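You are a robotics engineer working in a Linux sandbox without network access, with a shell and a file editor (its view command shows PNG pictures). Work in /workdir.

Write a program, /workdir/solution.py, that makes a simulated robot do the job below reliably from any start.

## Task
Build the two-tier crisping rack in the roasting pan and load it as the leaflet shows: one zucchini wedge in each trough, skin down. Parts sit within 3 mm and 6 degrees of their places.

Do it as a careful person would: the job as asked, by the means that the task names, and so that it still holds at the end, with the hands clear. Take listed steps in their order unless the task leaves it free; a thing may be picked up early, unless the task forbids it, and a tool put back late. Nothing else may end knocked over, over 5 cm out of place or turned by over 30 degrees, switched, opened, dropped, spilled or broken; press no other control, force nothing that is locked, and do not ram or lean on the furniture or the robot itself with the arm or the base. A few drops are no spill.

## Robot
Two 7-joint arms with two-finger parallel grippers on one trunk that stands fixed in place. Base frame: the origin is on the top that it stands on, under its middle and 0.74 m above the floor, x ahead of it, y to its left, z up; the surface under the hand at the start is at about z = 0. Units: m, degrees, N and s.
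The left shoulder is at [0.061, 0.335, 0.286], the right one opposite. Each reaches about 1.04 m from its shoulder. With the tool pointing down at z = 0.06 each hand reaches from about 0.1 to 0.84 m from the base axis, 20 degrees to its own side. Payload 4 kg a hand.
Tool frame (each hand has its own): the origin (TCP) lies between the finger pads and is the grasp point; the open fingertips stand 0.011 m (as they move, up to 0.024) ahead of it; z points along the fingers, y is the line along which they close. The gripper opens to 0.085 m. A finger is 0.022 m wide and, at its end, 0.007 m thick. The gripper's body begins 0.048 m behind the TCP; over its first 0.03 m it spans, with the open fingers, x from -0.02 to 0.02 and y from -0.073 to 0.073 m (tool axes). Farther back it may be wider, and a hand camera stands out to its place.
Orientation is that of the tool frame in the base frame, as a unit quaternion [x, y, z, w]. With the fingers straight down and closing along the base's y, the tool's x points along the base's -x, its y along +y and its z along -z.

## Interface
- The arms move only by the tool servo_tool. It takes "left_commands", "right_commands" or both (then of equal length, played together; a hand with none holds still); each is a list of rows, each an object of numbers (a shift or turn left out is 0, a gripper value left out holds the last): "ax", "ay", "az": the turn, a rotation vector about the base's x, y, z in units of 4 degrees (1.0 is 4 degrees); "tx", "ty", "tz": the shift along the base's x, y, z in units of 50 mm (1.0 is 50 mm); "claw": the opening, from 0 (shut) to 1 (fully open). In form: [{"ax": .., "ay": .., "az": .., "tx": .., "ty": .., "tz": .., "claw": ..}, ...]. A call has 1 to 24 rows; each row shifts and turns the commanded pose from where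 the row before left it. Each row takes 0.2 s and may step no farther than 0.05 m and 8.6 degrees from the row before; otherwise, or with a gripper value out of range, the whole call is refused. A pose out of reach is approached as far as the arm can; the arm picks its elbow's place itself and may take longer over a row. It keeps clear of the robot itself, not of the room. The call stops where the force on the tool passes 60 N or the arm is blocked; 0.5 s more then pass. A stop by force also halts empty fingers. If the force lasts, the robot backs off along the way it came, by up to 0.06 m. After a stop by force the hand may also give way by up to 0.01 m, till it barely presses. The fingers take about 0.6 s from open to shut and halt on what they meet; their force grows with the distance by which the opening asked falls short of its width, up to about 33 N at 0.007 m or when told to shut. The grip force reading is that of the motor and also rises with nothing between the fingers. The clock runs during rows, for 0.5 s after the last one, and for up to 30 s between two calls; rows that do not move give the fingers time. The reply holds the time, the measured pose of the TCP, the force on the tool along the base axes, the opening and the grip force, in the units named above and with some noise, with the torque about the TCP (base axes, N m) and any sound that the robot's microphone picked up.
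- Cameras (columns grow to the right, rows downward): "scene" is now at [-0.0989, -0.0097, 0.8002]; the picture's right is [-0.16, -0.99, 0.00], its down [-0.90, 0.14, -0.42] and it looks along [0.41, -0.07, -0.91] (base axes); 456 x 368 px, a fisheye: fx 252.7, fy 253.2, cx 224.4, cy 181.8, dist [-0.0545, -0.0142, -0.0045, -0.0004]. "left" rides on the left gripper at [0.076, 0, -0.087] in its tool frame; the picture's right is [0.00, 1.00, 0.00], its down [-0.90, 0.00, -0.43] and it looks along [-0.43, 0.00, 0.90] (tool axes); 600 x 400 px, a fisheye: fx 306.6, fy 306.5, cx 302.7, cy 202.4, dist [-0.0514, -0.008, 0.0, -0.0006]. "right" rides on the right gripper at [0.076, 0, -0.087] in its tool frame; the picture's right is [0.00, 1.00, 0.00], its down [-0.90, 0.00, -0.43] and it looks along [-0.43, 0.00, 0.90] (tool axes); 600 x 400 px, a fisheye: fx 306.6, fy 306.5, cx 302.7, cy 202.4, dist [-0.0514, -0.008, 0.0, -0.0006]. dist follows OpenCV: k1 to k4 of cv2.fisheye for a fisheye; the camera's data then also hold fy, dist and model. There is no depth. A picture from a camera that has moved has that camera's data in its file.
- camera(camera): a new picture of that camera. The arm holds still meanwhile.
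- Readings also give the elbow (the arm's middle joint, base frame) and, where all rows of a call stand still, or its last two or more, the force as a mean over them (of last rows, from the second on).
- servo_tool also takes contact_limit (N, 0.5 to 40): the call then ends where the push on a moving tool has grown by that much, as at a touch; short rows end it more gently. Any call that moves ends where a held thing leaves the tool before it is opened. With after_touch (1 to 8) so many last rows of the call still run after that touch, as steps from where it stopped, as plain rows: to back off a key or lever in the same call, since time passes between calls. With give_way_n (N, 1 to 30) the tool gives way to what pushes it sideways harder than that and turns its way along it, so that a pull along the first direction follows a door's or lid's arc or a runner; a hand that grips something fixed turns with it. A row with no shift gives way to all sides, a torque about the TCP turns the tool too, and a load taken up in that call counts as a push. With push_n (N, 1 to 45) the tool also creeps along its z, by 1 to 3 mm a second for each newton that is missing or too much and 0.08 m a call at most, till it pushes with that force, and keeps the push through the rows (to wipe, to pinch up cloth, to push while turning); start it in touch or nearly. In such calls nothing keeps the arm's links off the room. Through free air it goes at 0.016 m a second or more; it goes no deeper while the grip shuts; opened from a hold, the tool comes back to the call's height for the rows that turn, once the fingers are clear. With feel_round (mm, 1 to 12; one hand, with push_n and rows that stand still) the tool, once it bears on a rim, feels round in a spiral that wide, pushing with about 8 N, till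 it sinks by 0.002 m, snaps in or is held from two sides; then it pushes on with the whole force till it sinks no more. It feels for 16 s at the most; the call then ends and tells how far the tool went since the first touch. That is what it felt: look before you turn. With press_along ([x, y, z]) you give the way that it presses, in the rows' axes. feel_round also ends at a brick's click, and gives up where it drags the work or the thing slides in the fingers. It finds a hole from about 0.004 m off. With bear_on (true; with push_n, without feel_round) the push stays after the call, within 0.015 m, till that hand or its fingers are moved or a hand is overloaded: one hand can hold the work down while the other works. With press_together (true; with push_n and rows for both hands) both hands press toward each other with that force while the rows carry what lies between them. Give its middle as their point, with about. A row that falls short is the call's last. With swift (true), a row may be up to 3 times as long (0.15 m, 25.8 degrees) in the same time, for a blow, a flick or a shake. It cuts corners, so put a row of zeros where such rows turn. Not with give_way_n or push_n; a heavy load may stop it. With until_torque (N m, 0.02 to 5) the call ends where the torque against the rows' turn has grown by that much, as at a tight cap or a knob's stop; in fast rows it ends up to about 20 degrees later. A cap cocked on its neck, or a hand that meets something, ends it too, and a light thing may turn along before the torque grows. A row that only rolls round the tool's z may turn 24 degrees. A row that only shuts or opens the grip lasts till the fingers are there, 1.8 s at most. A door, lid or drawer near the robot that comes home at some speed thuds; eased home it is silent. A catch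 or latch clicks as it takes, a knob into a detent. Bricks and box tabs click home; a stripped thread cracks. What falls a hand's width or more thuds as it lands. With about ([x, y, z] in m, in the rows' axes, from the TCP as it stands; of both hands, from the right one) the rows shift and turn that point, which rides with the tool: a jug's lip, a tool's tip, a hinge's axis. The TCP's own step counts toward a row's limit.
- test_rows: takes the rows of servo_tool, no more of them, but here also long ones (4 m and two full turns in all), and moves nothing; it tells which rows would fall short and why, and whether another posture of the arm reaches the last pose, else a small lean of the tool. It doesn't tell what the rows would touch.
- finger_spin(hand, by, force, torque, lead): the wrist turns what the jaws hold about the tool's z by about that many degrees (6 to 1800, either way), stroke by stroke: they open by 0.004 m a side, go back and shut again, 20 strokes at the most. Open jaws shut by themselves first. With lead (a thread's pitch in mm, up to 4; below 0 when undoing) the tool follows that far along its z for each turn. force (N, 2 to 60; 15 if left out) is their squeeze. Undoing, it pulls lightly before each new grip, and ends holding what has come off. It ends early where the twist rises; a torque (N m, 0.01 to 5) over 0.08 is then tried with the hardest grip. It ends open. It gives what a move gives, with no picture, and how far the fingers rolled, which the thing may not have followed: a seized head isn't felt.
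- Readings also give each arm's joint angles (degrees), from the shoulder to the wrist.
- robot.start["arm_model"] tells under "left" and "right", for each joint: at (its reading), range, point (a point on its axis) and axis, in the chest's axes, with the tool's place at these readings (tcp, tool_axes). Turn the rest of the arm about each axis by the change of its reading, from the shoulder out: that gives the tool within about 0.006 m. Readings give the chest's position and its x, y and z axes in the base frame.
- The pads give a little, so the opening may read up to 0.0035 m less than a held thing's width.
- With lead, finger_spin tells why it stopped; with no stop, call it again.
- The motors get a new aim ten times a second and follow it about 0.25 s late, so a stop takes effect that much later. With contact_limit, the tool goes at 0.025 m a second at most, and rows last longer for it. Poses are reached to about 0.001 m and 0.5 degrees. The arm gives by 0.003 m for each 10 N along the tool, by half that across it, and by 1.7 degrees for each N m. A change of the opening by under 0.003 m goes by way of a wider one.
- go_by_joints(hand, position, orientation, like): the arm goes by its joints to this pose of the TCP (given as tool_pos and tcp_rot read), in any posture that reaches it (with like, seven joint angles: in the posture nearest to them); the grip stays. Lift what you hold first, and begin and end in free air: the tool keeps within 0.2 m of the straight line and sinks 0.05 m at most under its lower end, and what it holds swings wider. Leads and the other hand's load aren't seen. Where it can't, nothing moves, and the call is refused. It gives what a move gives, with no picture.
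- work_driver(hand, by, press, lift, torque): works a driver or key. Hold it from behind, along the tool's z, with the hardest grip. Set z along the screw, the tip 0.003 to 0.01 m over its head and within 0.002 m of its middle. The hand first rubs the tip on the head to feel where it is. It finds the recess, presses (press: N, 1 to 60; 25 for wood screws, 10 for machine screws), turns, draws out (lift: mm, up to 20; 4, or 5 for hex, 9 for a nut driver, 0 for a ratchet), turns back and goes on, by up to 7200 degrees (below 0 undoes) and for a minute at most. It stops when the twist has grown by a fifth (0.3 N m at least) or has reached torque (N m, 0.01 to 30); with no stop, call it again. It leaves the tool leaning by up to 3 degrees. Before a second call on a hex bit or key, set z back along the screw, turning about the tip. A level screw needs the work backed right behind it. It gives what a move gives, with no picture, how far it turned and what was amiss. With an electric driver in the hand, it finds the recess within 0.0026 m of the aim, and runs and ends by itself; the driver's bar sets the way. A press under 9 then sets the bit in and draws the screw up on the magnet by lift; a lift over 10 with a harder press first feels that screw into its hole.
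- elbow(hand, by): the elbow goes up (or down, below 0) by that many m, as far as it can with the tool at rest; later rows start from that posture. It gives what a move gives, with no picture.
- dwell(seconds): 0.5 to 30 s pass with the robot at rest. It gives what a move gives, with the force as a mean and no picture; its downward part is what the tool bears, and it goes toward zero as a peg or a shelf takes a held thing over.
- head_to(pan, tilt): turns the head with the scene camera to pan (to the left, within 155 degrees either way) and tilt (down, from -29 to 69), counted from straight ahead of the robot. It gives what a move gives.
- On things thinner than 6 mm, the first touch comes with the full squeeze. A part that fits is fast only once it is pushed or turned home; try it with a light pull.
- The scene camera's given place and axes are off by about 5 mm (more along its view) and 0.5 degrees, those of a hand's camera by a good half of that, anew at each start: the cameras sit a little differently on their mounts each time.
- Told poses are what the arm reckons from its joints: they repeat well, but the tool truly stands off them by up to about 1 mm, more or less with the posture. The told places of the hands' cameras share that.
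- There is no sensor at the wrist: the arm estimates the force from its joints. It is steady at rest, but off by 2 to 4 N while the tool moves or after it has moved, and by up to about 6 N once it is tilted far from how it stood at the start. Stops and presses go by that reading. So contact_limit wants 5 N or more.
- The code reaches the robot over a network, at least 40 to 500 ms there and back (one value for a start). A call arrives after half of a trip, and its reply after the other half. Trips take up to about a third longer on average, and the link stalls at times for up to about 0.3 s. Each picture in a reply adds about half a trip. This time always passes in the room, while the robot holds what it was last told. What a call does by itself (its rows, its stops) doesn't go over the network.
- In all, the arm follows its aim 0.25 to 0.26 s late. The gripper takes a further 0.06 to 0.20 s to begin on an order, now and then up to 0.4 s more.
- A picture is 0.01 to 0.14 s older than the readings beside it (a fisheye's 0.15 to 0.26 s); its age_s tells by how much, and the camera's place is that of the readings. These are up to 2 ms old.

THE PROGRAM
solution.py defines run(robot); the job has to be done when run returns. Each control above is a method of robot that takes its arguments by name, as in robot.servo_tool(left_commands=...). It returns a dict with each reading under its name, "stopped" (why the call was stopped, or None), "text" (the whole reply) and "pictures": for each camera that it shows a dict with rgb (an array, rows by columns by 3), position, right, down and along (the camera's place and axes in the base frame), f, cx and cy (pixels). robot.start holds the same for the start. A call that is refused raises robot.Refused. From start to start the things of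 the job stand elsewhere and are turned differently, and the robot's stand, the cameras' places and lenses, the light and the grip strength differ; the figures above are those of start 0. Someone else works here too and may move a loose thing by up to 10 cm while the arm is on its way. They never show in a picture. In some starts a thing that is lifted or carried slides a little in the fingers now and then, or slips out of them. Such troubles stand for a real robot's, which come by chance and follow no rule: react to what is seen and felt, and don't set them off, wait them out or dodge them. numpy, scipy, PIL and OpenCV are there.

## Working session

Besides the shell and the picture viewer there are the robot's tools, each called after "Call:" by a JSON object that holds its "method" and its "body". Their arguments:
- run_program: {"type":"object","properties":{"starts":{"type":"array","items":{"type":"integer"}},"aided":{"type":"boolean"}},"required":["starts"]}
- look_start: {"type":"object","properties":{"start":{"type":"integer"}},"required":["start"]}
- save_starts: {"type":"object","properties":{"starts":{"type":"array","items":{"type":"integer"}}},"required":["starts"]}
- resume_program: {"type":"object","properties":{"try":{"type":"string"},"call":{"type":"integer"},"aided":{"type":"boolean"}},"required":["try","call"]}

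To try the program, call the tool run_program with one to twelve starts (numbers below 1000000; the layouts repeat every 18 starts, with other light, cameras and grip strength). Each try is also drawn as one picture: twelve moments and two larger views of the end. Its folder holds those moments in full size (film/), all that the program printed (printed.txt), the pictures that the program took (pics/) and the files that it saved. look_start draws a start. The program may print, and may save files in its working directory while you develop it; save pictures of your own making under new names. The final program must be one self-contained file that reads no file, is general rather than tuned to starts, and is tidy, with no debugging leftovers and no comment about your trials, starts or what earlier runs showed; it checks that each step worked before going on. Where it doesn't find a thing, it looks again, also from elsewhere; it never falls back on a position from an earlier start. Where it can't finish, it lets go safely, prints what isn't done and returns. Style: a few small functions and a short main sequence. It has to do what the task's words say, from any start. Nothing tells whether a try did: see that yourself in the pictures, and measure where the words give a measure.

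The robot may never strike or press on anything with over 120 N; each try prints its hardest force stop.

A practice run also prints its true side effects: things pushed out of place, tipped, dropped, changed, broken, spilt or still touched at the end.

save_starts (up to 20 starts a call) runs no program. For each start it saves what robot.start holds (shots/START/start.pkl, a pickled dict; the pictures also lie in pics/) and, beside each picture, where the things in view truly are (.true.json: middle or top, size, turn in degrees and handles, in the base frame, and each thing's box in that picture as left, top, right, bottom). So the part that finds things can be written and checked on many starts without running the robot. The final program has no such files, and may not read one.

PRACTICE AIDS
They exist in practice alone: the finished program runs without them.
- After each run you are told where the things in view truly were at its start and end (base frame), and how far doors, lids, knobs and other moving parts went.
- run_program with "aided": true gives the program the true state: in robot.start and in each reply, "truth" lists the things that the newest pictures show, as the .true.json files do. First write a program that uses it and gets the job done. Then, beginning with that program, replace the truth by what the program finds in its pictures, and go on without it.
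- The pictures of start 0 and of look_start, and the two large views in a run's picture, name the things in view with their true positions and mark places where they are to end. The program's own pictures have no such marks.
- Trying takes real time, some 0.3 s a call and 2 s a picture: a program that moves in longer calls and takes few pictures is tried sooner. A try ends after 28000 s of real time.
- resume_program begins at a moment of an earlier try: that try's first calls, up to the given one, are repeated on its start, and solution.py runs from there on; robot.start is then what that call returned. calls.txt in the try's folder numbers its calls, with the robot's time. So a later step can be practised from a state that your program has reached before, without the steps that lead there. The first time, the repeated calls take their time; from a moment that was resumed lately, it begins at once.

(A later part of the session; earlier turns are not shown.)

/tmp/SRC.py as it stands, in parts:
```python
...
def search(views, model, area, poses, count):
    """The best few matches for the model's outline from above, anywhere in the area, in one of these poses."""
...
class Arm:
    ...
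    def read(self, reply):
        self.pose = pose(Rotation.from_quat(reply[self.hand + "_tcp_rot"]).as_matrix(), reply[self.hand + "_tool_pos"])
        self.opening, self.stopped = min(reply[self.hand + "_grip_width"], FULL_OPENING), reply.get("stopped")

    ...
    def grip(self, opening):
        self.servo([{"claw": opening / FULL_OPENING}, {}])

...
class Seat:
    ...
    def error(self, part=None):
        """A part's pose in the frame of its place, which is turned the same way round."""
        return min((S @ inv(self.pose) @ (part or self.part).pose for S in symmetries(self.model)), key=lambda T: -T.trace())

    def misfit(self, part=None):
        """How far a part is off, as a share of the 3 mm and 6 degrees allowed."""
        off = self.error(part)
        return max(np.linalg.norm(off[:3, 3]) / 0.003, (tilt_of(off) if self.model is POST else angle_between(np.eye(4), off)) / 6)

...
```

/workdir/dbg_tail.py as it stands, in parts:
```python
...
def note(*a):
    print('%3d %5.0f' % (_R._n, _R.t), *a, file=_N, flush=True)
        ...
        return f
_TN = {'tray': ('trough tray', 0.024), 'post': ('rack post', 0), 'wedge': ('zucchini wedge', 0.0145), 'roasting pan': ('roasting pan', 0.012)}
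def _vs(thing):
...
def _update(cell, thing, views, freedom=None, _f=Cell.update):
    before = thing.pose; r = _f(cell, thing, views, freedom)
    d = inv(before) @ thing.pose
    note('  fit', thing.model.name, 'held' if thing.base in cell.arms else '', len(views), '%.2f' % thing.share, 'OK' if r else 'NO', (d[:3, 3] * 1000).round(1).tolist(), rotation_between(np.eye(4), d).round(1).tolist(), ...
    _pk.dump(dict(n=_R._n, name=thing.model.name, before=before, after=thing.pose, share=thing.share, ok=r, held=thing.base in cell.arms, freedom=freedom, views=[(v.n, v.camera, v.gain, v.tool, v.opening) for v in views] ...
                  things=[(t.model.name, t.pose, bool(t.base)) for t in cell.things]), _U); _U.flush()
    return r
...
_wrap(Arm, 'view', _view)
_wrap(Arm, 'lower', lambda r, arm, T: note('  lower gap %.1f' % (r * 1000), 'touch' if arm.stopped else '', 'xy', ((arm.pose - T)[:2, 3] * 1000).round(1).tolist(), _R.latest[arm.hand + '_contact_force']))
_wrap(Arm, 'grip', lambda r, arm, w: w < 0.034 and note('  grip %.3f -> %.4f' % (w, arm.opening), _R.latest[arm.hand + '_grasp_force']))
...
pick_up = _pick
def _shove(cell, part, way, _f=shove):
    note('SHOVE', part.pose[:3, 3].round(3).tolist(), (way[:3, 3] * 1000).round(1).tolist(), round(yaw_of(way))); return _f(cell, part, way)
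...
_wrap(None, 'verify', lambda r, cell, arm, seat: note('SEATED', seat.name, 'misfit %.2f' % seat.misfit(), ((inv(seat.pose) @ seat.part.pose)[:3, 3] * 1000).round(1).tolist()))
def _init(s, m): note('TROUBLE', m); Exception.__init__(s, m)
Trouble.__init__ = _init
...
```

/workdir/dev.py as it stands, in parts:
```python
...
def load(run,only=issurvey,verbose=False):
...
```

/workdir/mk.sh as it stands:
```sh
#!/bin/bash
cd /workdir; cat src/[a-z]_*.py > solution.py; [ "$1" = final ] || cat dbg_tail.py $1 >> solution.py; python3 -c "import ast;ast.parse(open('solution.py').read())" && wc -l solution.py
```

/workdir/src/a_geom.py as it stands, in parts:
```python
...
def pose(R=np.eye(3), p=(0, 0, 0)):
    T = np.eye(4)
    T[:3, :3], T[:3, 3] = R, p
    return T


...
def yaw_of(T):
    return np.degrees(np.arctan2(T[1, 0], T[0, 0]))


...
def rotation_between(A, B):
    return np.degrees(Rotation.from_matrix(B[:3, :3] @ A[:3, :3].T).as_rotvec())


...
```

```bash
cd /workdir && python3 - <<'E'
s=open('dbg_tail.py').read()
s=s.replace("lambda r, arm, T: note('  lower gap","lambda r, arm, T, b: note('  lower gap")
a=s.index("def _shove"); b=s.index("def _init")
s=s[:a]+'''def _push(cell, s, _f=push):
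    note('SHOVE', s.part.model.name, s.arm.hand, 'seated' if s.part.base else 'loose', 'open %.3f' % s.grip.opening, s.part.pose[:3, 3].round(3).tolist(), (s.way[:3, 3] * 1000).round(1).tolist(), round(yaw_of(s.way))); return _f(cell, s)
push = _push
def _seated(cell, seat, views, _f=check_seated):
    _f(cell, seat, views)
    note('SEATED' if len(views) == 1 else ' insp', seat.name, 'misfit %.2f' % seat.misfit(), (seat.error()[:3, 3] * 1000).round(1).tolist(), rotation_between(np.eye(4), seat.error()).round(1).tolist())
check_seated = _seated
def _back(*a, _f=put_back): note('PUTBACK'); return _f(*a)
put_back = _back
'''+s[b:]
s=s.replace("r = _f(cell, thing, views, freedom)\n","r = _f(cell, thing, views, freedom)\n")
s=s.replace("'wedge': ('zucchini wedge', 0.0145)","'wedge': ('zucchini wedge', 0.0145)")
open('dbg_tail.py','w').write(s)
E
cat > rs.py <<'E'
import sys,glob,pickle,re,numpy as np
def records(d):
    f=open(d+'/log.pkl','rb')
    while True:
        try: yield pickle.load(f)
        except EOFError: return
def judge(things):
    """things: list of (name, centre, yaw, tilt); errors against the places in the pan"""
    pan=[t for t in things if t[0]=='roasting pan'][-1]; a=np.radians(pan[2]+90); R=np.array([[np.cos(a),np.sin(a)],[-np.sin(a),np.cos(a)]])
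    P={'trough tray':[(0,0,28),(0,0,90)],'rack post':[(x,y,43) for x in(-48,48) for y in(-120,120)],'zucchini wedge':[(0,y,z) for z in(26,88) for y in(-87,-36,36,87)]}
    out=[];worst=[0,0]
    for n,ps in P.items():
        for p in ps:
            c=[(np.r_[R@(np.array(t[1][:2])-pan[1][:2]),t[1][2]]*1000-p,t) for t in things if t[0]==n]
            c=[x for x in c if np.linalg.norm(x[0])<14]
            if not c: out.append('%s%s:-'%(n.split()[1][0],list(p))); continue
            e,t=c[-1]; ang=0 if 'post' in n else (t[2]-pan[2]+45)%90-45
            d=np.linalg.norm(e); g=np.hypot(ang,t[3]); worst=[max(worst[0],d),max(worst[1],g)]
            if d>2.1 or g>3.5: out.append('%s%s:%s y%d t%d'%(n.split()[1][0],list(p),e.round().astype(int).tolist(),ang,t[3]))
    return 'worst %.1f mm %.0f deg '%tuple(worst)+' '.join(out).replace(', ',',')
if __name__=='__main__':
  for d in sorted(glob.glob('/workdir/runs/%s*'%sys.argv[1]),key=lambda d:int(d.split('start')[1].split('_')[0])):
    N=open(d+'/notes.txt').read().splitlines(); st=int(d.split('start')[1].split('_')[0])
    seen=[]
    for n,kw,o in records(d):
        if n=='camera' and isinstance(o,dict): seen+=[(t['name'],t['centre'],t['yaw'],t['tilt']) for t in o.get('truth',[])]
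    print('==',d.split('/')[-1],'L%d'%(st%18),N[-1][:60],'|',open(d+'/printed.txt').read().strip().splitlines()[-1:][0][:60],'|',judge(seen) if seen else '')
    for l in N:
        if re.search('TROUBLE|SHOVE|PUTBACK|REFUSED|TURN',l) or ('found' in l and len(l.split())!=20): print('    ',l[:135].replace('the commanded pose is now the measured one',''))
E
./mk.sh
```

```text
1397 solution.py
```

Call:
{"method": "run_program", "body": {"starts": [0,1,2,3,4,5,6,7], "aided": true}}

```text
start 0: the program ran to its end; ended at 1974 s after 1451 calls; force stops 0; side effects: kid tee was pushed out of place; picture: runs/013_start0/film.png
truly, at the start (base frame, m): roasting pan middle [0.308, -0.127, 0.012], turned -89.0 degrees; trough tray middle [0.28, -0.45, 0.036], turned -90.0 degrees; zucchini wedge middle [0.201, 0.275, 0.029], turned 83.0 degrees; zucchini wedge middle [0.141, 0.134, 0.015], turned 13.0 degrees; zucchini wedge middle [0.239, 0.191, 0.029], turned -74.0 degrees; zucchini wedge middle [0.446, -0.051, 0.015], turned -31.0 degrees; trough tray middle [0.418, -0.45, 0.036], turned -90.0 degrees; zucchini wedge middle [0.448, 0.319, 0.015], turned 36.0 degrees; zucchini wedge middle [0.279, 0.103, 0.028], turned -74.0 degrees; zucchini wedge middle [0.328, 0.354, 0.023], turned -31.0 degrees; zucchini wedge middle [0.439, 0.089, 0.03], turned -34.0 degrees; rack post middle [0.202, -0.287, 0.037], turned 118.0 degrees; rack post middle [0.127, -0.131, 0.037], turned 111.0 degrees; rack post middle [0.148, -0.179, 0.037], turned -105.0 degrees; rack post middle [0.144, -0.323, 0.037], turned 140.0 degrees; leaflet middle [0.612, -0.022, 0.133], turned -92.0 degrees
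truly, at the end (base frame, m): roasting pan middle [0.308, -0.127, 0.012], turned -89.0 degrees; trough tray middle [0.307, -0.127, 0.09], turned -89.0 degrees; zucchini wedge middle [0.306, -0.091, 0.088], turned 90.0 degrees; zucchini wedge middle [0.307, -0.162, 0.026], turned -88.0 degrees; zucchini wedge middle [0.306, -0.213, 0.026], turned 91.0 degrees; trough tray middle [0.307, -0.126, 0.028], turned -89.0 degrees; zucchini wedge middle [0.307, -0.215, 0.088], turned 91.0 degrees; zucchini wedge middle [0.306, -0.039, 0.088], turned -89.0 degrees; zucchini wedge middle [0.312, -0.167, 0.11], turned -69.0 degrees; zucchini wedge middle [0.305, -0.038, 0.026], turned -89.0 degrees; rack post middle [0.354, -0.006, 0.043], turned 35.0 degrees; rack post middle [0.261, -0.247, 0.043], turned 81.0 degrees; rack post middle [0.357, -0.246, 0.043], turned -136.0 degrees; rack post middle [0.258, -0.007, 0.043], turned 169.0 degrees; carrier cover middle [0.375, 0.73, 0.053], turned -90.0 degrees; red napkin middle [0.297, -0.718, 0.02], its own corners [[0.263, -0.662, 0.001], [0.216, -0.731, 0.003], [0.271, -0.799, 0.016], [0.409, -0.634, 0.024]], 24% lying open
Setback: the wedge slipped in the fingers.
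Setback: the wedge is not where it was.
Setback: the wedge on the upper tray is not in its place.
Setback: the roasting pan was not found.
Setback: the roasting pan was not found.
Setback: the roasting pan was not found.
Setback: the roasting pan was not found.
Setback: the roasting pan was not found.
Setback: the roasting pan was not found.
Setback: the roasting pan was not found.
Setback: the roasting pan was not found.
Setback: the roasting pan was not found.
Not done: a upper tray is out of place; a wedge on the upper tray is missing.

start 1: the program ran to its end; ended at 1174 s after 828 calls; force stops 0; side effects: none; picture: runs/013_start1/film.png
truly, at the start (base frame, m): roasting pan middle [0.333, -0.029, 0.012], turned -92.0 degrees; trough tray middle [0.28, -0.35, 0.036], turned -90.0 degrees; zucchini wedge middle [0.229, 0.405, 0.015], turned 90.0 degrees; zucchini wedge middle [0.298, 0.327, 0.027], turned 98.0 degrees; zucchini wedge middle [0.259, 0.248, 0.028], turned -89.0 degrees; zucchini wedge middle [0.403, 0.182, 0.029], turned 73.0 degrees; trough tray middle [0.418, -0.35, 0.036], turned -90.0 degrees; zucchini wedge middle [0.405, 0.423, 0.015], turned -89.0 degrees; zucchini wedge middle [0.488, 0.253, 0.015], turned -6.0 degrees; zucchini wedge middle [0.378, 0.25, 0.028], turned -87.0 degrees; zucchini wedge middle [0.104, 0.075, 0.015], turned 111.0 degrees; rack post middle [0.107, -0.091, 0.037], turned -179.0 degrees; rack post middle [0.105, -0.143, 0.037], turned -78.0 degrees; rack post middle [0.108, -0.46, 0.037], turned -107.0 degrees; rack post middle [0.168, -0.199, 0.037], turned -129.0 degrees; leaflet middle [0.61, -0.025, 0.133], turned -90.0 degrees
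truly, at the end (base frame, m): roasting pan middle [0.333, -0.029, 0.012], turned -92.0 degrees; trough tray middle [0.333, -0.028, 0.09], turned -92.0 degrees; zucchini wedge middle [0.331, -0.063, 0.088], turned 88.0 degrees; zucchini wedge middle [0.329, -0.116, 0.088], turned 88.0 degrees; zucchini wedge middle [0.335, 0.059, 0.088], turned 88.0 degrees; trough tray middle [0.333, -0.028, 0.028], turned -92.0 degrees; zucchini wedge middle [0.333, 0.008, 0.088], turned -92.0 degrees; zucchini wedge middle [0.331, -0.065, 0.026], turned 88.0 degrees; zucchini wedge middle [0.329, -0.114, 0.026], turned -92.0 degrees; rack post middle [0.385, 0.091, 0.043], turned 179.0 degrees; rack post middle [0.377, -0.15, 0.043], turned -82.0 degrees; rack post middle [0.289, 0.093, 0.043], turned 72.0 degrees; rack post middle [0.281, -0.146, 0.043], turned -158.0 degrees; orange t-shirt middle [0.282, 0.535, 0.031], its own corners (two of the hem, then the upper outer ends) [[0.361, 0.54, 0.001], [0.289, 0.532, 0.001], [0.233, 0.634, 0.001], [0.337, 0.458, 0.001]], the middle of its top edge [0.198, 0.559, 0.005], 21% lying open; red napkin middle [0.298, -0.618, 0.02], its own corners [[0.263, -0.562, 0.001], [0.216, -0.631, 0.003], [0.271, -0.699, 0.016], [0.41, -0.534, 0.024]], 24% lying open; carrier cover middle [0.375, 0.83, 0.053], turned -90.0 degrees
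Setback: the left hand did not get there: stopped in row 3 (left hand): the held thing left the tool; the commanded pose is now the measured one.
The rack is built and loaded.

start 2: the program ran to its end; ended at 1894 s after 1213 calls; force stops 0; side effects: none; picture: runs/013_start2/film.png
truly, at the start (base frame, m): roasting pan middle [0.276, -0.219, 0.012], turned -87.0 degrees; trough tray middle [0.28, -0.55, 0.036], turned -90.0 degrees; zucchini wedge middle [0.407, 0.083, 0.028], turned -91.0 degrees; zucchini wedge middle [0.097, -0.167, 0.015], turned 87.0 degrees; zucchini wedge middle [0.439, -0.012, 0.029], turned -88.0 degrees; zucchini wedge middle [0.127, -0.076, 0.015], turned 37.0 degrees; trough tray middle [0.418, -0.55, 0.036], turned -90.0 degrees; zucchini wedge middle [0.257, 0.016, 0.022], turned -17.0 degrees; zucchini wedge middle [0.421, -0.129, 0.015], turned 2.0 degrees; zucchini wedge middle [0.254, 0.213, 0.015], turned -98.0 degrees; zucchini wedge middle [0.475, -0.321, 0.015], turned 171.0 degrees; rack post middle [0.267, -0.712, 0.037], turned 54.0 degrees; rack post middle [0.123, -0.605, 0.037], turned 3.0 degrees; rack post middle [0.129, -0.644, 0.037], turned -114.0 degrees; rack post middle [0.149, -0.402, 0.037], turned 42.0 degrees; leaflet middle [0.61, -0.225, 0.133], turned -90.0 degrees
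truly, at the end (base frame, m): roasting pan middle [0.276, -0.219, 0.012], turned -87.0 degrees; trough tray middle [0.278, -0.219, 0.09], turned -87.0 degrees; zucchini wedge middle [0.273, -0.131, 0.026], turned 93.0 degrees; zucchini wedge middle [0.274, -0.132, 0.088], turned -87.0 degrees; trough tray middle [0.277, -0.218, 0.028], turned -87.0 degrees; zucchini wedge middle [0.279, -0.256, 0.088], turned -88.0 degrees; zucchini wedge middle [0.279, -0.305, 0.026], turned 92.0 degrees; zucchini wedge middle [0.274, -0.184, 0.088], turned 92.0 degrees; zucchini wedge middle [0.281, -0.306, 0.088], turned -87.0 degrees; rack post middle [0.32, -0.096, 0.043], turned -153.0 degrees; rack post middle [0.331, -0.336, 0.043], turned 36.0 degrees; rack post middle [0.224, -0.101, 0.043], turned 38.0 degrees; rack post middle [0.235, -0.341, 0.043], turned 74.0 degrees; carrier cover middle [0.375, 0.63, 0.053], turned -90.0 degrees; rack board middle [0.33, -0.55, 0.013], turned -90.0 degrees; horseradish pot middle [0.24, 0.61, 0.021], turned -90.0 degrees
Setback: the tray is not where it was.
Setback: the tray would not go into its place.
Setback: the tray would not go into its place.
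Setback: the tray would not go into its place.
Setback: the fingers landed on something beside the wedge.
Setback: the fingers landed on something beside the wedge.
The rack is built and loaded.

start 3: the program ran to its end; ended at 2500 s after 1282 calls; force stops 0; side effects: none; picture: runs/013_start3/film.png
truly, at the start (base frame, m): roasting pan middle [0.31, 0.075, 0.012], turned -90.0 degrees; trough tray middle [0.28, -0.25, 0.036], turned -90.0 degrees; zucchini wedge middle [0.267, 0.507, 0.015], turned -92.0 degrees; zucchini wedge middle [0.351, 0.358, 0.028], turned 80.0 degrees; zucchini wedge middle [0.156, 0.423, 0.015], turned -7.0 degrees; zucchini wedge middle [0.274, 0.298, 0.028], turned -96.0 degrees; trough tray middle [0.418, -0.25, 0.036], turned -90.0 degrees; zucchini wedge middle [0.492, 0.445, 0.015], turned 166.0 degrees; zucchini wedge middle [0.394, 0.532, 0.022], turned -21.0 degrees; zucchini wedge middle [0.426, 0.285, 0.028], turned 103.0 degrees; zucchini wedge middle [0.431, 0.121, 0.015], turned 153.0 degrees; rack post middle [0.098, -0.145, 0.037], turned 25.0 degrees; rack post middle [0.166, -0.305, 0.037], turned 81.0 degrees; rack post middle [0.147, -0.396, 0.009], turned 70.0 degrees; rack post middle [0.18, -0.098, 0.037], turned -78.0 degrees; rack board middle [0.33, -0.25, 0.013], turned -90.0 degrees
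truly, at the end (base frame, m): roasting pan middle [0.31, 0.075, 0.012], turned -90.0 degrees; trough tray middle [0.28, -0.25, 0.036], turned -90.0 degrees; zucchini wedge middle [0.267, 0.507, 0.015], turned -92.0 degrees; zucchini wedge middle [0.309, 0.043, 0.026], turned 90.0 degrees; zucchini wedge middle [0.156, 0.423, 0.015], turned -7.0 degrees; zucchini wedge middle [0.313, 0.166, 0.026], turned -90.0 degrees; trough tray middle [0.311, 0.079, 0.028], turned -90.0 degrees; zucchini wedge middle [0.492, 0.445, 0.015], turned 166.0 degrees; zucchini wedge middle [0.309, -0.01, 0.026], turned -90.0 degrees; zucchini wedge middle [0.426, 0.285, 0.028], turned 103.0 degrees; zucchini wedge middle [0.31, 0.115, 0.026], turned 90.0 degrees; rack post middle [0.19, -0.012, 0.037], turned 55.0 degrees; rack post middle [0.166, -0.305, 0.037], turned 81.0 degrees; rack post middle [0.147, -0.396, 0.009], turned 70.0 degrees; rack post middle [0.18, -0.098, 0.037], turned -78.0 degrees; orange t-shirt middle [0.282, 0.636, 0.032], its own corners (two of the hem, then the upper outer ends) [[0.361, 0.64, 0.001], [0.289, 0.632, 0.001], [0.233, 0.734, 0.001], [0.337, 0.559, 0.001]], the middle of its top edge [0.198, 0.659, 0.005], 20% lying open
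Setback: the post slipped in the fingers.
Setback: no post can be taken.
Setback: no post can be taken.
Setback: no post can be taken.
Setback: no post can be taken.
Setback: no post can be taken.
Setback: no post can be taken.
Setback: no post can be taken.
Setback: no post can be taken.
Setback: the post slipped in the fingers.
Setback: no post can be taken.
Setback: no post can be taken.
Not done: a lower tray is out of place; a post is missing; a post is missing; a post is missing; a post is missing; a upper tray is missing; a wedge on the upper tray is missing; a wedge on the upper tray is missing; a wedge on the upper tray is missing; a wedge on the upper tray is missing.

start 4: the program ran to its end; ended at 2333 s after 1295 calls; force stops 0; side effects: none; picture: runs/013_start4/film.png
truly, at the start (base frame, m): roasting pan middle [0.31, 0.275, 0.012], turned -90.0 degrees; trough tray middle [0.28, -0.05, 0.036], turned -90.0 degrees; zucchini wedge middle [0.237, 0.483, 0.029], turned -101.0 degrees; zucchini wedge middle [0.23, 0.721, 0.015], turned -104.0 degrees; zucchini wedge middle [0.152, 0.565, 0.023], turned -75.0 degrees; zucchini wedge middle [0.145, 0.468, 0.015], turned -4.0 degrees; trough tray middle [0.418, -0.05, 0.036], turned -90.0 degrees; zucchini wedge middle [0.452, 0.682, 0.029], turned 113.0 degrees; zucchini wedge middle [0.356, 0.738, 0.023], turned -25.0 degrees; zucchini wedge middle [0.465, 0.391, 0.015], turned -15.0 degrees; zucchini wedge middle [0.359, 0.515, 0.028], turned 75.0 degrees; rack post middle [0.404, 0.228, 0.037], turned -7.0 degrees; rack post middle [0.104, -0.023, 0.037], turned -108.0 degrees; rack post middle [0.122, 0.081, 0.037], turned -21.0 degrees; rack post middle [0.181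, 0.193, 0.037], turned 169.0 degrees; rack board middle [0.33, -0.05, 0.013], turned -90.0 degrees
truly, at the end (base frame, m): roasting pan middle [0.31, 0.275, 0.012], turned -90.0 degrees; trough tray middle [0.311, 0.275, 0.09], turned -90.0 degrees; zucchini wedge middle [0.31, 0.311, 0.088], turned 89.0 degrees; zucchini wedge middle [0.309, 0.362, 0.088], turned -90.0 degrees; zucchini wedge middle [0.31, 0.239, 0.088], turned -89.0 degrees; trough tray middle [0.311, 0.276, 0.028], turned -90.0 degrees; zucchini wedge middle [0.311, 0.239, 0.026], turned 91.0 degrees; zucchini wedge middle [0.311, 0.188, 0.088], turned -90.0 degrees; zucchini wedge middle [0.311, 0.188, 0.026], turned 90.0 degrees; rack post middle [0.36, 0.155, 0.043], turned 82.0 degrees; rack post middle [0.359, 0.395, 0.043], turned -18.0 degrees; rack post middle [0.263, 0.155, 0.043], turned 10.0 degrees; rack post middle [0.263, 0.395, 0.043], turned 25.0 degrees; red napkin middle [0.298, -0.318, 0.02], its own corners [[0.263, -0.262, 0.001], [0.216, -0.331, 0.003], [0.271, -0.399, 0.016], [0.41, -0.234, 0.024]], 24% lying open; draining platter middle [0.32, 0.575, 0.008], turned -90.0 degrees; orange t-shirt middle [0.281, 0.836, 0.032], its own corners (two of the hem, then the upper outer ends) [[0.361, 0.84, 0.001], [0.288, 0.832, 0.001], [0.232, 0.934, 0.001], [0.336, 0.759, 0.001]], the middle of its top edge [0.198, 0.859, 0.005], 20% lying open
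Setback: the post would not go into its place.
Setback: the right hand did not get there: it fell short.
Setback: no post can be taken.
Setback: no post can be taken.
Setback: the right hand did not get there: it fell short.
The rack is built and loaded.

start 5: the program ran to its end; ended at 2351 s after 1480 calls; force stops 0; side effects: kid tee was pushed out of place; picture: runs/013_start5/film.png
truly, at the start (base frame, m): roasting pan middle [0.319, -0.021, 0.012], turned -94.0 degrees; trough tray middle [0.28, -0.35, 0.036], turned -90.0 degrees; zucchini wedge middle [0.302, 0.454, 0.025], turned 12.0 degrees; zucchini wedge middle [0.477, 0.406, 0.023], turned -69.0 degrees; zucchini wedge middle [0.2, 0.42, 0.015], turned 81.0 degrees; zucchini wedge middle [0.119, 0.125, 0.015], turned -139.0 degrees; trough tray middle [0.418, -0.35, 0.036], turned -90.0 degrees; zucchini wedge middle [0.326, 0.364, 0.028], turned -85.0 degrees; zucchini wedge middle [0.386, 0.321, 0.028], turned -87.0 degrees; zucchini wedge middle [0.387, 0.272, 0.028], turned -80.0 degrees; zucchini wedge middle [0.396, 0.218, 0.028], turned -85.0 degrees; rack post middle [0.11, -0.471, 0.037], turned 38.0 degrees; rack post middle [0.432, -0.157, 0.037], turned -148.0 degrees; rack post middle [0.151, -0.118, 0.037], turned 72.0 degrees; rack post middle [0.11, -0.419, 0.037], turned -33.0 degrees; leaflet middle [0.61, -0.025, 0.133], turned -90.0 degrees
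truly, at the end (base frame, m): roasting pan middle [0.319, -0.021, 0.012], turned -94.0 degrees; trough tray middle [0.318, -0.019, 0.09], turned 86.0 degrees; zucchini wedge middle [0.365, 0.347, 0.041], turned -14.0 degrees; zucchini wedge middle [0.311, -0.106, 0.026], turned -94.0 degrees; zucchini wedge middle [0.313, -0.055, 0.088], turned 86.0 degrees; zucchini wedge middle [0.324, 0.068, 0.026], turned 86.0 degrees; trough tray middle [0.318, -0.019, 0.028], turned -94.0 degrees; zucchini wedge middle [0.311, -0.106, 0.088], turned -94.0 degrees; zucchini wedge middle [0.322, 0.067, 0.088], turned -94.0 degrees; zucchini wedge middle [0.315, -0.055, 0.026], turned -94.0 degrees; rack post middle [0.278, 0.104, 0.043], turned -148.0 degrees; rack post middle [0.262, -0.135, 0.043], turned 179.0 degrees; rack post middle [0.358, -0.142, 0.043], turned 96.0 degrees; rack post middle [0.374, 0.097, 0.043], turned 142.0 degrees; red napkin middle [0.297, -0.618, 0.02], its own corners [[0.263, -0.562, 0.001], [0.216, -0.631, 0.003], [0.271, -0.699, 0.016], [0.409, -0.534, 0.024]], 24% lying open; carrier cover middle [0.375, 0.83, 0.053], turned -90.0 degrees
Setback: the wedge is not where it was.
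Setback: the wedge slipped in the fingers.
Setback: the left hand did not get there: stopped in row 21 (left hand): the held thing left the tool; the commanded pose is now the measured one.
Setback: the wedge is not where it was.
Setback: the left hand did not get there: it fell short.
Setback: the left hand did not get there: it fell short.
Setback: the left hand did not get there: it fell short.
Setback: the left hand did not get there: it fell short.
Setback: no loose wedge was found.
Setback: no loose wedge was found.
Setback: no loose wedge was found.
Setback: no loose wedge was found.
Setback: no loose wedge was found.
Setback: no loose wedge was found.
Setback: no loose wedge was found.
Not done: a wedge on the upper tray is missing.

start 6: the program ran to its end; ended at 1470 s after 974 calls; force stops 0; side effects: none; picture: runs/013_start6/film.png
truly, at the start (base frame, m): roasting pan middle [0.31, -0.125, 0.012], turned -90.0 degrees; trough tray middle [0.28, -0.45, 0.036], turned -90.0 degrees; zucchini wedge middle [0.243, 0.324, 0.023], turned -157.0 degrees; zucchini wedge middle [0.169, 0.226, 0.025], turned 108.0 degrees; zucchini wedge middle [0.479, 0.157, 0.015], turned 173.0 degrees; zucchini wedge middle [0.162, 0.096, 0.023], turned 46.0 degrees; trough tray middle [0.418, -0.45, 0.036], turned -90.0 degrees; zucchini wedge middle [0.384, 0.255, 0.028], turned -89.0 degrees; zucchini wedge middle [0.379, 0.321, 0.015], turned 83.0 degrees; zucchini wedge middle [0.432, -0.079, 0.015], turned -174.0 degrees; zucchini wedge middle [0.381, 0.096, 0.028], turned -92.0 degrees; rack post middle [0.125, -0.161, 0.037], turned -169.0 degrees; rack post middle [0.164, -0.345, 0.037], turned 116.0 degrees; rack post middle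 [0.116, -0.417, 0.037], turned 162.0 degrees; rack post middle [0.199, -0.297, 0.037], turned -88.0 degrees; leaflet middle [0.61, -0.125, 0.133], turned -90.0 degrees
truly, at the end (base frame, m): roasting pan middle [0.31, -0.125, 0.012], turned -90.0 degrees; trough tray middle [0.31, -0.123, 0.09], turned -90.0 degrees; zucchini wedge middle [0.308, -0.211, 0.088], turned -90.0 degrees; zucchini wedge middle [0.309, -0.086, 0.088], turned 90.0 degrees; zucchini wedge middle [0.31, -0.037, 0.088], turned -90.0 degrees; trough tray middle [0.31, -0.123, 0.028], turned -90.0 degrees; zucchini wedge middle [0.309, -0.159, 0.026], turned -90.0 degrees; zucchini wedge middle [0.309, -0.16, 0.088], turned -90.0 degrees; zucchini wedge middle [0.309, -0.211, 0.026], turned -90.0 degrees; rack post middle [0.262, -0.243, 0.043], turned -168.0 degrees; rack post middle [0.262, -0.004, 0.043], turned 26.0 degrees; rack post middle [0.358, -0.003, 0.043], turned -49.0 degrees; rack post middle [0.358, -0.243, 0.043], turned -91.0 degrees; carrier cover middle [0.375, 0.73, 0.053], turned -90.0 degrees; orange t-shirt middle [0.282, 0.435, 0.032], its own corners (two of the hem, then the upper outer ends) [[0.361, 0.44, 0.001], [0.289, 0.432, 0.001], [0.233, 0.534, 0.001], [0.336, 0.356, 0.001]], the middle of its top edge [0.198, 0.459, 0.005], 21% lying open; red napkin middle [0.298, -0.718, 0.02], its own corners [[0.263, -0.662, 0.001], [0.216, -0.731, 0.003], [0.271, -0.799, 0.016], [0.41, -0.634, 0.024]], 24% lying open
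Setback: the wedge is not where it was.
The rack is built and loaded.

start 7: the program ran to its end; ended at 2244 s after 1270 calls; force stops 0; side effects: none; picture: runs/013_start7/film.png
truly, at the start (base frame, m): roasting pan middle [0.294, 0.073, 0.012], turned -87.0 degrees; trough tray middle [0.28, -0.25, 0.036], turned -90.0 degrees; zucchini wedge middle [0.372, 0.515, 0.015], turned 98.0 degrees; zucchini wedge middle [0.117, 0.22, 0.015], turned -155.0 degrees; zucchini wedge middle [0.387, 0.396, 0.02], turned -176.0 degrees; zucchini wedge middle [0.223, 0.299, 0.028], turned 131.0 degrees; trough tray middle [0.418, -0.25, 0.036], turned -90.0 degrees; zucchini wedge middle [0.16, 0.415, 0.015], turned 10.0 degrees; zucchini wedge middle [0.26, 0.542, 0.023], turned -167.0 degrees; zucchini wedge middle [0.467, 0.268, 0.015], turned 179.0 degrees; zucchini wedge middle [0.458, 0.141, 0.015], turned 172.0 degrees; rack post middle [0.186, -0.411, 0.037], turned 113.0 degrees; rack post middle [0.144, -0.347, 0.037], turned -144.0 degrees; rack post middle [0.183, -0.104, 0.037], turned 147.0 degrees; rack post middle [0.109, -0.053, 0.037], turned -173.0 degrees; leaflet middle [0.61, 0.075, 0.133], turned -90.0 degrees
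truly, at the end (base frame, m): roasting pan middle [0.294, 0.073, 0.012], turned -87.0 degrees; trough tray middle [0.293, 0.071, 0.09], turned -88.0 degrees; zucchini wedge middle [0.29, 0.158, 0.088], turned 92.0 degrees; zucchini wedge middle [0.29, 0.106, 0.088], turned 92.0 degrees; zucchini wedge middle [0.295, 0.034, 0.026], turned -88.0 degrees; trough tray middle [0.293, 0.069, 0.028], turned -88.0 degrees; zucchini wedge middle [0.295, 0.035, 0.088], turned -88.0 degrees; zucchini wedge middle [0.296, -0.019, 0.026], turned 92.0 degrees; zucchini wedge middle [0.296, -0.018, 0.088], turned 92.0 degrees; rack post middle [0.337, 0.192, 0.043], turned 81.0 degrees; rack post middle [0.241, 0.188, 0.043], turned 122.0 degrees; rack post middle [0.346, -0.048, 0.043], turned 126.0 degrees; rack post middle [0.25, -0.052, 0.043], turned -177.0 degrees; orange t-shirt middle [0.283, 0.636, 0.032], its own corners (two of the hem, then the upper outer ends) [[0.361, 0.64, 0.001], [0.289, 0.632, 0.001], [0.233, 0.734, 0.001], [0.338, 0.559, 0.001]], the middle of its top edge [0.198, 0.658, 0.006], 21% lying open; red napkin middle [0.297, -0.518, 0.02], its own corners [[0.263, -0.462, 0.001], [0.216, -0.531, 0.003], [0.271, -0.599, 0.016], [0.409, -0.434, 0.024]], 24% lying open; rack board middle [0.33, -0.25, 0.013], turned -90.0 degrees
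Setback: the right hand did not get there: it fell short.
Setback: the right hand did not get there: it fell short.
Setback: the right hand did not get there: it fell short.
Setback: the fingers landed on something beside the wedge.
Setback: the right hand did not get there: it fell short.
Setback: the right hand did not get there: it fell short.
The rack is built and loaded.
```

```bash
cd /workdir && python3 rs.py 013 | grep -v 'found ro\|not found\|no loose\|no post can' | cut -c1-200
```

```text
Traceback (most recent call last):
  File "/workdir/rs.py", line 26, in <module>
    if n=='camera' and isinstance(o,dict): seen+=[(t['name'],t['centre'],t['yaw'],t['tilt']) for t in o.get('truth',[])]
                                                                         ~^^^^^^^
KeyError: 'yaw'
```

```bash
cd /workdir && sed -i "s/for t in o.get('truth',\[\])\]/for t in o.get('truth',[]) if 'yaw' in t]/" rs.py && python3 rs.py 013 | grep -v 'found ro\|not found\|no loose\|no post can' | cut -c1-200
```

```text
== 013_start0 L0 1451  1974 END | Not done: a upper tray is out of place; a wedge on the upper | worst 3.7 mm 1 deg w[0,-87,26]:[-4,1,0] y0 t0 w[0,36,26]:[-1,2,0] y0 t0 w[0,87,26]:[-1,2,0] y0 t0 w[0,-
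     216   326 SHOVE tray left seated open 0.022 [0.308, -0.128, 0.004] [-0.4, 2.5, 0.0] 0
     245   368 SHOVE wedge left seated open 0.023 [0.306, -0.214, 0.011] [0.0, 0.0, 0.0] 0
     434   636 SHOVE tray left seated open 0.022 [0.308, -0.124, 0.066] [-0.8, -2.3, 0.0] 0
     462   677 SHOVE tray left seated open 0.022 [0.307, -0.126, 0.066] [-0.6, -2.4, 0.0] 0
     591   882 TROUBLE the wedge slipped in the fingers
     674  1006 TROUBLE the wedge is not where it was
     754  1118 SHOVE tray left seated open 0.022 [0.307, -0.125, 0.065] [-0.4, -2.1, 0.0] 0
     818  1209 SHOVE wedge left seated open 0.000 [0.302, -0.166, 0.073] [8.8, 0.0, 0.0] 0
     845  1239 SHOVE wedge right seated open 0.000 [0.306, -0.17, 0.093] [11.9, 0.0, 0.0] 0
     872  1280 TROUBLE the wedge on the upper tray is not in its place
== 013_start1 L1 828  1174 END | The rack is built and loaded. | worst 2.2 mm 2 deg w[0,-87,26]:[-1,2,0] y0 t2 w[0,-36,88]:[-1,2,0] y0 t0
     222   328 SHOVE tray left seated open 0.022 [0.334, -0.03, 0.003] [-0.2, 3.6, 0.0] 0
     373   538 SHOVE tray left seated open 0.022 [0.333, -0.025, 0.004] [0.3, -3.6, 0.0] -1
     402   580 SHOVE wedge left seated open 0.023 [0.331, -0.115, 0.011] [0.0, 0.0, 0.0] 0
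     526   756 SHOVE wedge left loose open 0.016 [0.405, 0.423, 0.0] [0.0, 12.0, 0.0] 0
     573   829 SHOVE wedge left loose open 0.016 [0.228, 0.407, -0.002] [0.0, 19.0, 0.0] 0
     589   856 TROUBLE the left hand did not get there: stopped in row 3 (left hand): the held thing left the tool; the commanded pose is no
     663   961 SHOVE tray left seated open 0.022 [0.334, -0.026, 0.066] [-0.9, -2.3, 0.0] 0
     691  1001 SHOVE tray left seated open 0.022 [0.333, -0.027, 0.065] [-0.6, -1.9, 0.0] 0
     718  1029 SHOVE wedge left seated open 0.000 [0.336, 0.009, 0.073] [-5.8, 0.0, 0.0] 0
     745  1058 SHOVE tray left seated open 0.022 [0.333, -0.028, 0.065] [-1.0, 1.7, 0.0] 0
     772  1087 SHOVE wedge left loose open 0.016 [0.229, 0.415, 0.001] [0.0, 12.0, 0.0] 0
== 013_start2 L2 1213  1894 END | The rack is built and loaded. | worst 2.6 mm 1 deg p[-48,120,43]:[2,1,0] y0 t0 p[48,120,43]:[2,1,0] y0 t0 w[0,36,26]:[1,2,0] y0 t0 w[0,87,88]:[3,0,0] y0 t0
      68   112 TROUBLE the tray is not where it was
     421   674 SHOVE tray left seated open 0.022 [0.278, -0.218, 0.004] [-1.9, 0.7, 0.0] 0
     485   760 TROUBLE the tray would not go into its place
     486   761 PUTBACK
     608   943 TROUBLE the tray would not go into its place
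     609   944 PUTBACK
     719  1117 TROUBLE the tray would not go into its place
     720  1118 PUTBACK
     909  1425 TROUBLE the fingers landed on something beside the wedge
     989  1537 SHOVE wedge right loose open 0.016 [0.253, 0.019, 0.008] [0.0, 12.0, 0.0] 12
     1021  1596 TROUBLE the fingers landed on something beside the wedge
     1089  1697 SHOVE wedge right loose open 0.016 [0.255, 0.213, 0.001] [0.0, 12.0, 0.0] 0
     1136  1782 SHOVE wedge right loose open 0.016 [0.248, 0.021, 0.006] [0.0, 6.0, 0.0] 0
     1155  1811 SHOVE wedge right loose open 0.016 [0.253, 0.02, 0.005] [0.0, 6.0, 0.0] 12
== 013_start3 L3 1282  2500 END | Not done: a lower tray is out of place; a post is missing; a | worst 13.4 mm 2 deg t[0,0,28]:[1,4,0] y0 t0 t[0,0,90]:- p[-48,-120,43]:[0,4,0] y0 t0 p[-48,120,43]:- p[
      96   180 SHOVE tray right seated open 0.022 [0.311, 0.076, 0.004] [-1.0, -0.5, 0.0] 0
     124   222 SHOVE tray right seated open 0.022 [0.309, 0.075, 0.004] [0.7, 0.6, 0.0] 0
     278   508 SHOVE tray right seated open 0.022 [0.309, 0.079, 0.004] [-0.5, -1.8, 0.0] 0
     349   644 TROUBLE the post slipped in the fingers
     1018  1997 TROUBLE the post slipped in the fingers
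     1168  2290 SHOVE wedge right seated open 0.023 [0.31, 0.167, 0.011] [0.0, 0.0, 0.0] 0
     1196  2334 SHOVE wedge right seated open 0.023 [0.31, 0.166, 0.011] [0.0, 0.0, 0.0] 0
     1224  2377 SHOVE wedge right seated open 0.000 [0.31, 0.166, 0.011] [6.0, 0.0, 0.0] 0
== 013_start4 L4 1295  2333 END | The rack is built and loaded. | worst 2.0 mm 180 deg p[-48,120,43]:[1,0,0] y0 t180
     219   393 SHOVE tray right seated open 0.022 [0.311, 0.277, 0.004] [-0.6, -1.9, 0.0] 0
     249   447 SHOVE wedge right seated open 0.000 [0.312, 0.24, 0.012] [-5.5, 0.0, 0.0] 0
     279   503 SHOVE wedge left seated open 0.000 [0.312, 0.312, 0.012] [-6.3, 0.0, 0.0] 0
     307   544 SHOVE wedge right seated open 0.000 [0.308, 0.313, 0.01] [6.0, 0.0, 0.0] 0
     337   600 SHOVE wedge right seated open 0.000 [0.312, 0.189, 0.012] [-5.7, 0.0, 0.0] 0
     367   652 SHOVE wedge right seated open 0.023 [0.31, 0.312, 0.011] [0.0, 0.0, 0.0] 0
     397   708 SHOVE wedge right seated open 0.023 [0.309, 0.24, 0.012] [0.0, 0.0, 0.0] 0
     428   763 SHOVE wedge left seated open 0.000 [0.312, 0.365, 0.011] [-6.2, 0.0, 0.0] 0
     456   804 SHOVE wedge left seated open 0.023 [0.31, 0.365, 0.01] [0.0, 0.0, 0.0] 0
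     520   906 TROUBLE the post would not go into its place
     521   907 PUTBACK
     600  1047 SHOVE tray right seated open 0.022 [0.31, 0.272, 0.004] [-0.1, 3.9, 0.0] -1
     721  1271 REFUSED go_by_joints it found no way there; nothing moved
     723  1279 TROUBLE the right hand did not get there: it fell short
     804  1416 SHOVE wedge right seated open 0.000 [0.31, 0.24, 0.012] [6.0, 0.0, 0.0] 0
     982  1750 REFUSED go_by_joints it found no way there; nothing moved
     984  1758 TROUBLE the right hand did not get there: it fell short
== 013_start5 L5 1480  2351 END | Not done: a wedge on the upper tray is missing. | worst 12.7 mm 2 deg t[0,0,28]:[-1,2,0] y0 t0 t[0,0,90]:[-1,2,0] y0 t0 p[-48,-120,43]:[-1,2,0] y0 t0 p[-48,120,43]:[-
     217   350 SHOVE tray left seated open 0.022 [0.319, -0.02, 0.004] [0.0, -1.5, 0.0] 1
     369   587 SHOVE tray left seated open 0.022 [0.319, -0.018, 0.004] [0.2, -3.4, 0.0] 0
     398   632 SHOVE tray left seated open 0.022 [0.318, -0.019, 0.004] [0.7, -1.8, 0.0] 0
     529   829 TROUBLE the wedge is not where it was
     603   947 SHOVE wedge left seated open 0.023 [0.326, 0.068, 0.073] [0.0, 0.0, 0.0] 0
     648  1020 TROUBLE the wedge slipped in the fingers
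     648  1020 PUTBACK
     649  1025 TROUBLE the left hand did not get there: stopped in row 21 (left hand): the held thing left the tool; the commanded pose is n
     731  1152 TROUBLE the wedge is not where it was
     731  1152 PUTBACK
     799  1278 SHOVE wedge left loose open 0.016 [0.495, -0.329, 0.001] [0.0, -12.0, 0.0] 0
     806  1308 TROUBLE the left hand did not get there: it fell short
     808  1311 TROUBLE the left hand did not get there: it fell short
     809  1312 TROUBLE the left hand did not get there: it fell short
     811  1315 TROUBLE the left hand did not get there: it fell short
     889  1432 SHOVE wedge left loose open 0.016 [0.203, 0.421, -0.001] [0.0, 30.0, 0.0] 0
     999  1624 SHOVE tray left seated open 0.022 [0.319, -0.019, 0.066] [-0.2, -2.6, 0.0] 0
     1027  1667 SHOVE wedge left seated open 0.023 [0.311, -0.108, 0.074] [0.0, 0.0, 0.0] 0
     1054  1698 SHOVE wedge left seated open 0.000 [0.31, -0.106, 0.074] [5.8, 0.0, 0.0] 0
     1154  1844 SHOVE wedge left seated open 0.023 [0.324, 0.068, 0.073] [0.0, 0.0, 0.0] 0
== 013_start6 L6 974  1470 END | The rack is built and loaded. | worst 3.2 mm 1 deg w[0,-36,26]:[-1,2,0] y0 t0 w[0,-87,88]:[-2,1,0] y0 t0 w[0,36,88]:[-1,3,0] y0 t0
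     215   356 SHOVE wedge left seated open 0.023 [0.309, -0.157, 0.012] [0.0, 0.0, 0.0] 0
     243   390 SHOVE wedge left seated open 0.023 [0.308, -0.158, 0.01] [0.0, 0.0, 0.0] 0
     271   425 SHOVE wedge left seated open 0.023 [0.308, -0.158, 0.011] [0.0, 0.0, 0.0] 0
     423   659 SHOVE tray left seated open 0.022 [0.309, -0.122, 0.004] [1.2, -4.4, 0.0] 0
     452   706 SHOVE wedge left seated open 0.023 [0.311, -0.087, 0.011] [0.0, 0.0, 0.0] 0
     480   741 SHOVE wedge left seated open 0.023 [0.31, -0.085, 0.011] [0.0, 0.0, 0.0] 0
     613   948 TROUBLE the wedge is not where it was
     688  1065 SHOVE tray left seated open 0.022 [0.31, -0.124, 0.066] [-0.6, -2.6, 0.0] 0
     716  1108 SHOVE tray left seated open 0.022 [0.31, -0.124, 0.065] [-1.1, -2.3, 0.0] 0
     743  1140 SHOVE tray left seated open 0.022 [0.31, -0.124, 0.066] [-0.4, -1.8, 0.0] 0
     836  1281 SHOVE wedge left seated open 0.023 [0.31, -0.086, 0.074] [0.0, 0.0, 0.0] 0
     864  1324 SHOVE wedge left seated open 0.000 [0.309, -0.086, 0.073] [5.6, 0.0, 0.0] 0
     891  1357 SHOVE wedge left seated open 0.023 [0.309, -0.086, 0.072] [0.0, 0.0, 0.0] 0
     918  1388 SHOVE wedge left seated open 0.000 [0.308, -0.211, 0.073] [6.1, 0.0, 0.0] 0
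     945  1421 SHOVE wedge right seated open 0.023 [0.31, -0.034, 0.074] [0.0, 0.0, 0.0] 0
== 013_start7 L7 1270  2244 END | The rack is built and loaded. | worst 5.7 mm 1 deg t[0,0,28]:[-1,-4,0] y-1 t0 t[0,0,90]:[-1,-2,0] y-1 t0 p[-48,-120,43]:[-2,-3,0] y0 t0 p[-48,120,43]:[1,-2,0] y0 t0 p
      96   164 SHOVE tray right seated open 0.022 [0.296, 0.076, 0.004] [-1.0, -2.3, 0.0] 0
     252   448 SHOVE tray right seated open 0.022 [0.295, 0.07, 0.004] [0.4, 3.1, 0.0] 0
     280   486 SHOVE wedge right seated open 0.023 [0.291, 0.163, 0.012] [0.0, 0.0, 0.0] 0
     308   525 SHOVE wedge right seated open 0.023 [0.299, -0.014, 0.011] [0.0, 0.0, 0.0] 0
     395   667 REFUSED go_by_joints it found no way there; nothing moved
     529   914 REFUSED go_by_joints it found no way there; nothing moved
     531   921 TROUBLE the right hand did not get there: it fell short
     605  1050 SHOVE wedge left loose open 0.016 [0.372, 0.515, 0.001] [0.0, 12.0, 0.0] 0
     655  1154 REFUSED go_by_joints it found no way there; nothing moved
     657  1164 TROUBLE the right hand did not get there: it fell short
     737  1298 SHOVE wedge right seated open 0.023 [0.292, 0.162, 0.074] [0.0, 0.0, 0.0] 0
     765  1333 REFUSED go_by_joints it found no way there; nothing moved
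     767  1351 TROUBLE the right hand did not get there: it fell short
     835  1472 SHOVE wedge left loose open 0.016 [0.388, 0.395, 0.006] [0.0, -6.0, 0.0] 0
     866  1543 TROUBLE the fingers landed on something beside the wedge
     971  1751 REFUSED go_by_joints it found no way there; nothing moved
     973  1761 TROUBLE the right hand did not get there: it fell short
     1053  1890 SHOVE tray right seated open 0.022 [0.295, 0.07, 0.066] [0.2, 2.8, 0.0] 0
     1081  1926 REFUSED go_by_joints it found no way there; nothing moved
     1083  1940 TROUBLE the right hand did not get there: it fell short
     1151  2060 SHOVE tray right seated open 0.022 [0.295, 0.071, 0.066] [-0.1, 2.3, 0.0] 0
     1178  2096 SHOVE tray right seated open 0.022 [0.295, 0.071, 0.066] [-0.2, 2.8, 0.0] 0
     1242  2202 SHOVE wedge right seated open 0.000 [0.3, -0.017, 0.074] [-5.7, 0.0, 0.0] 0
```

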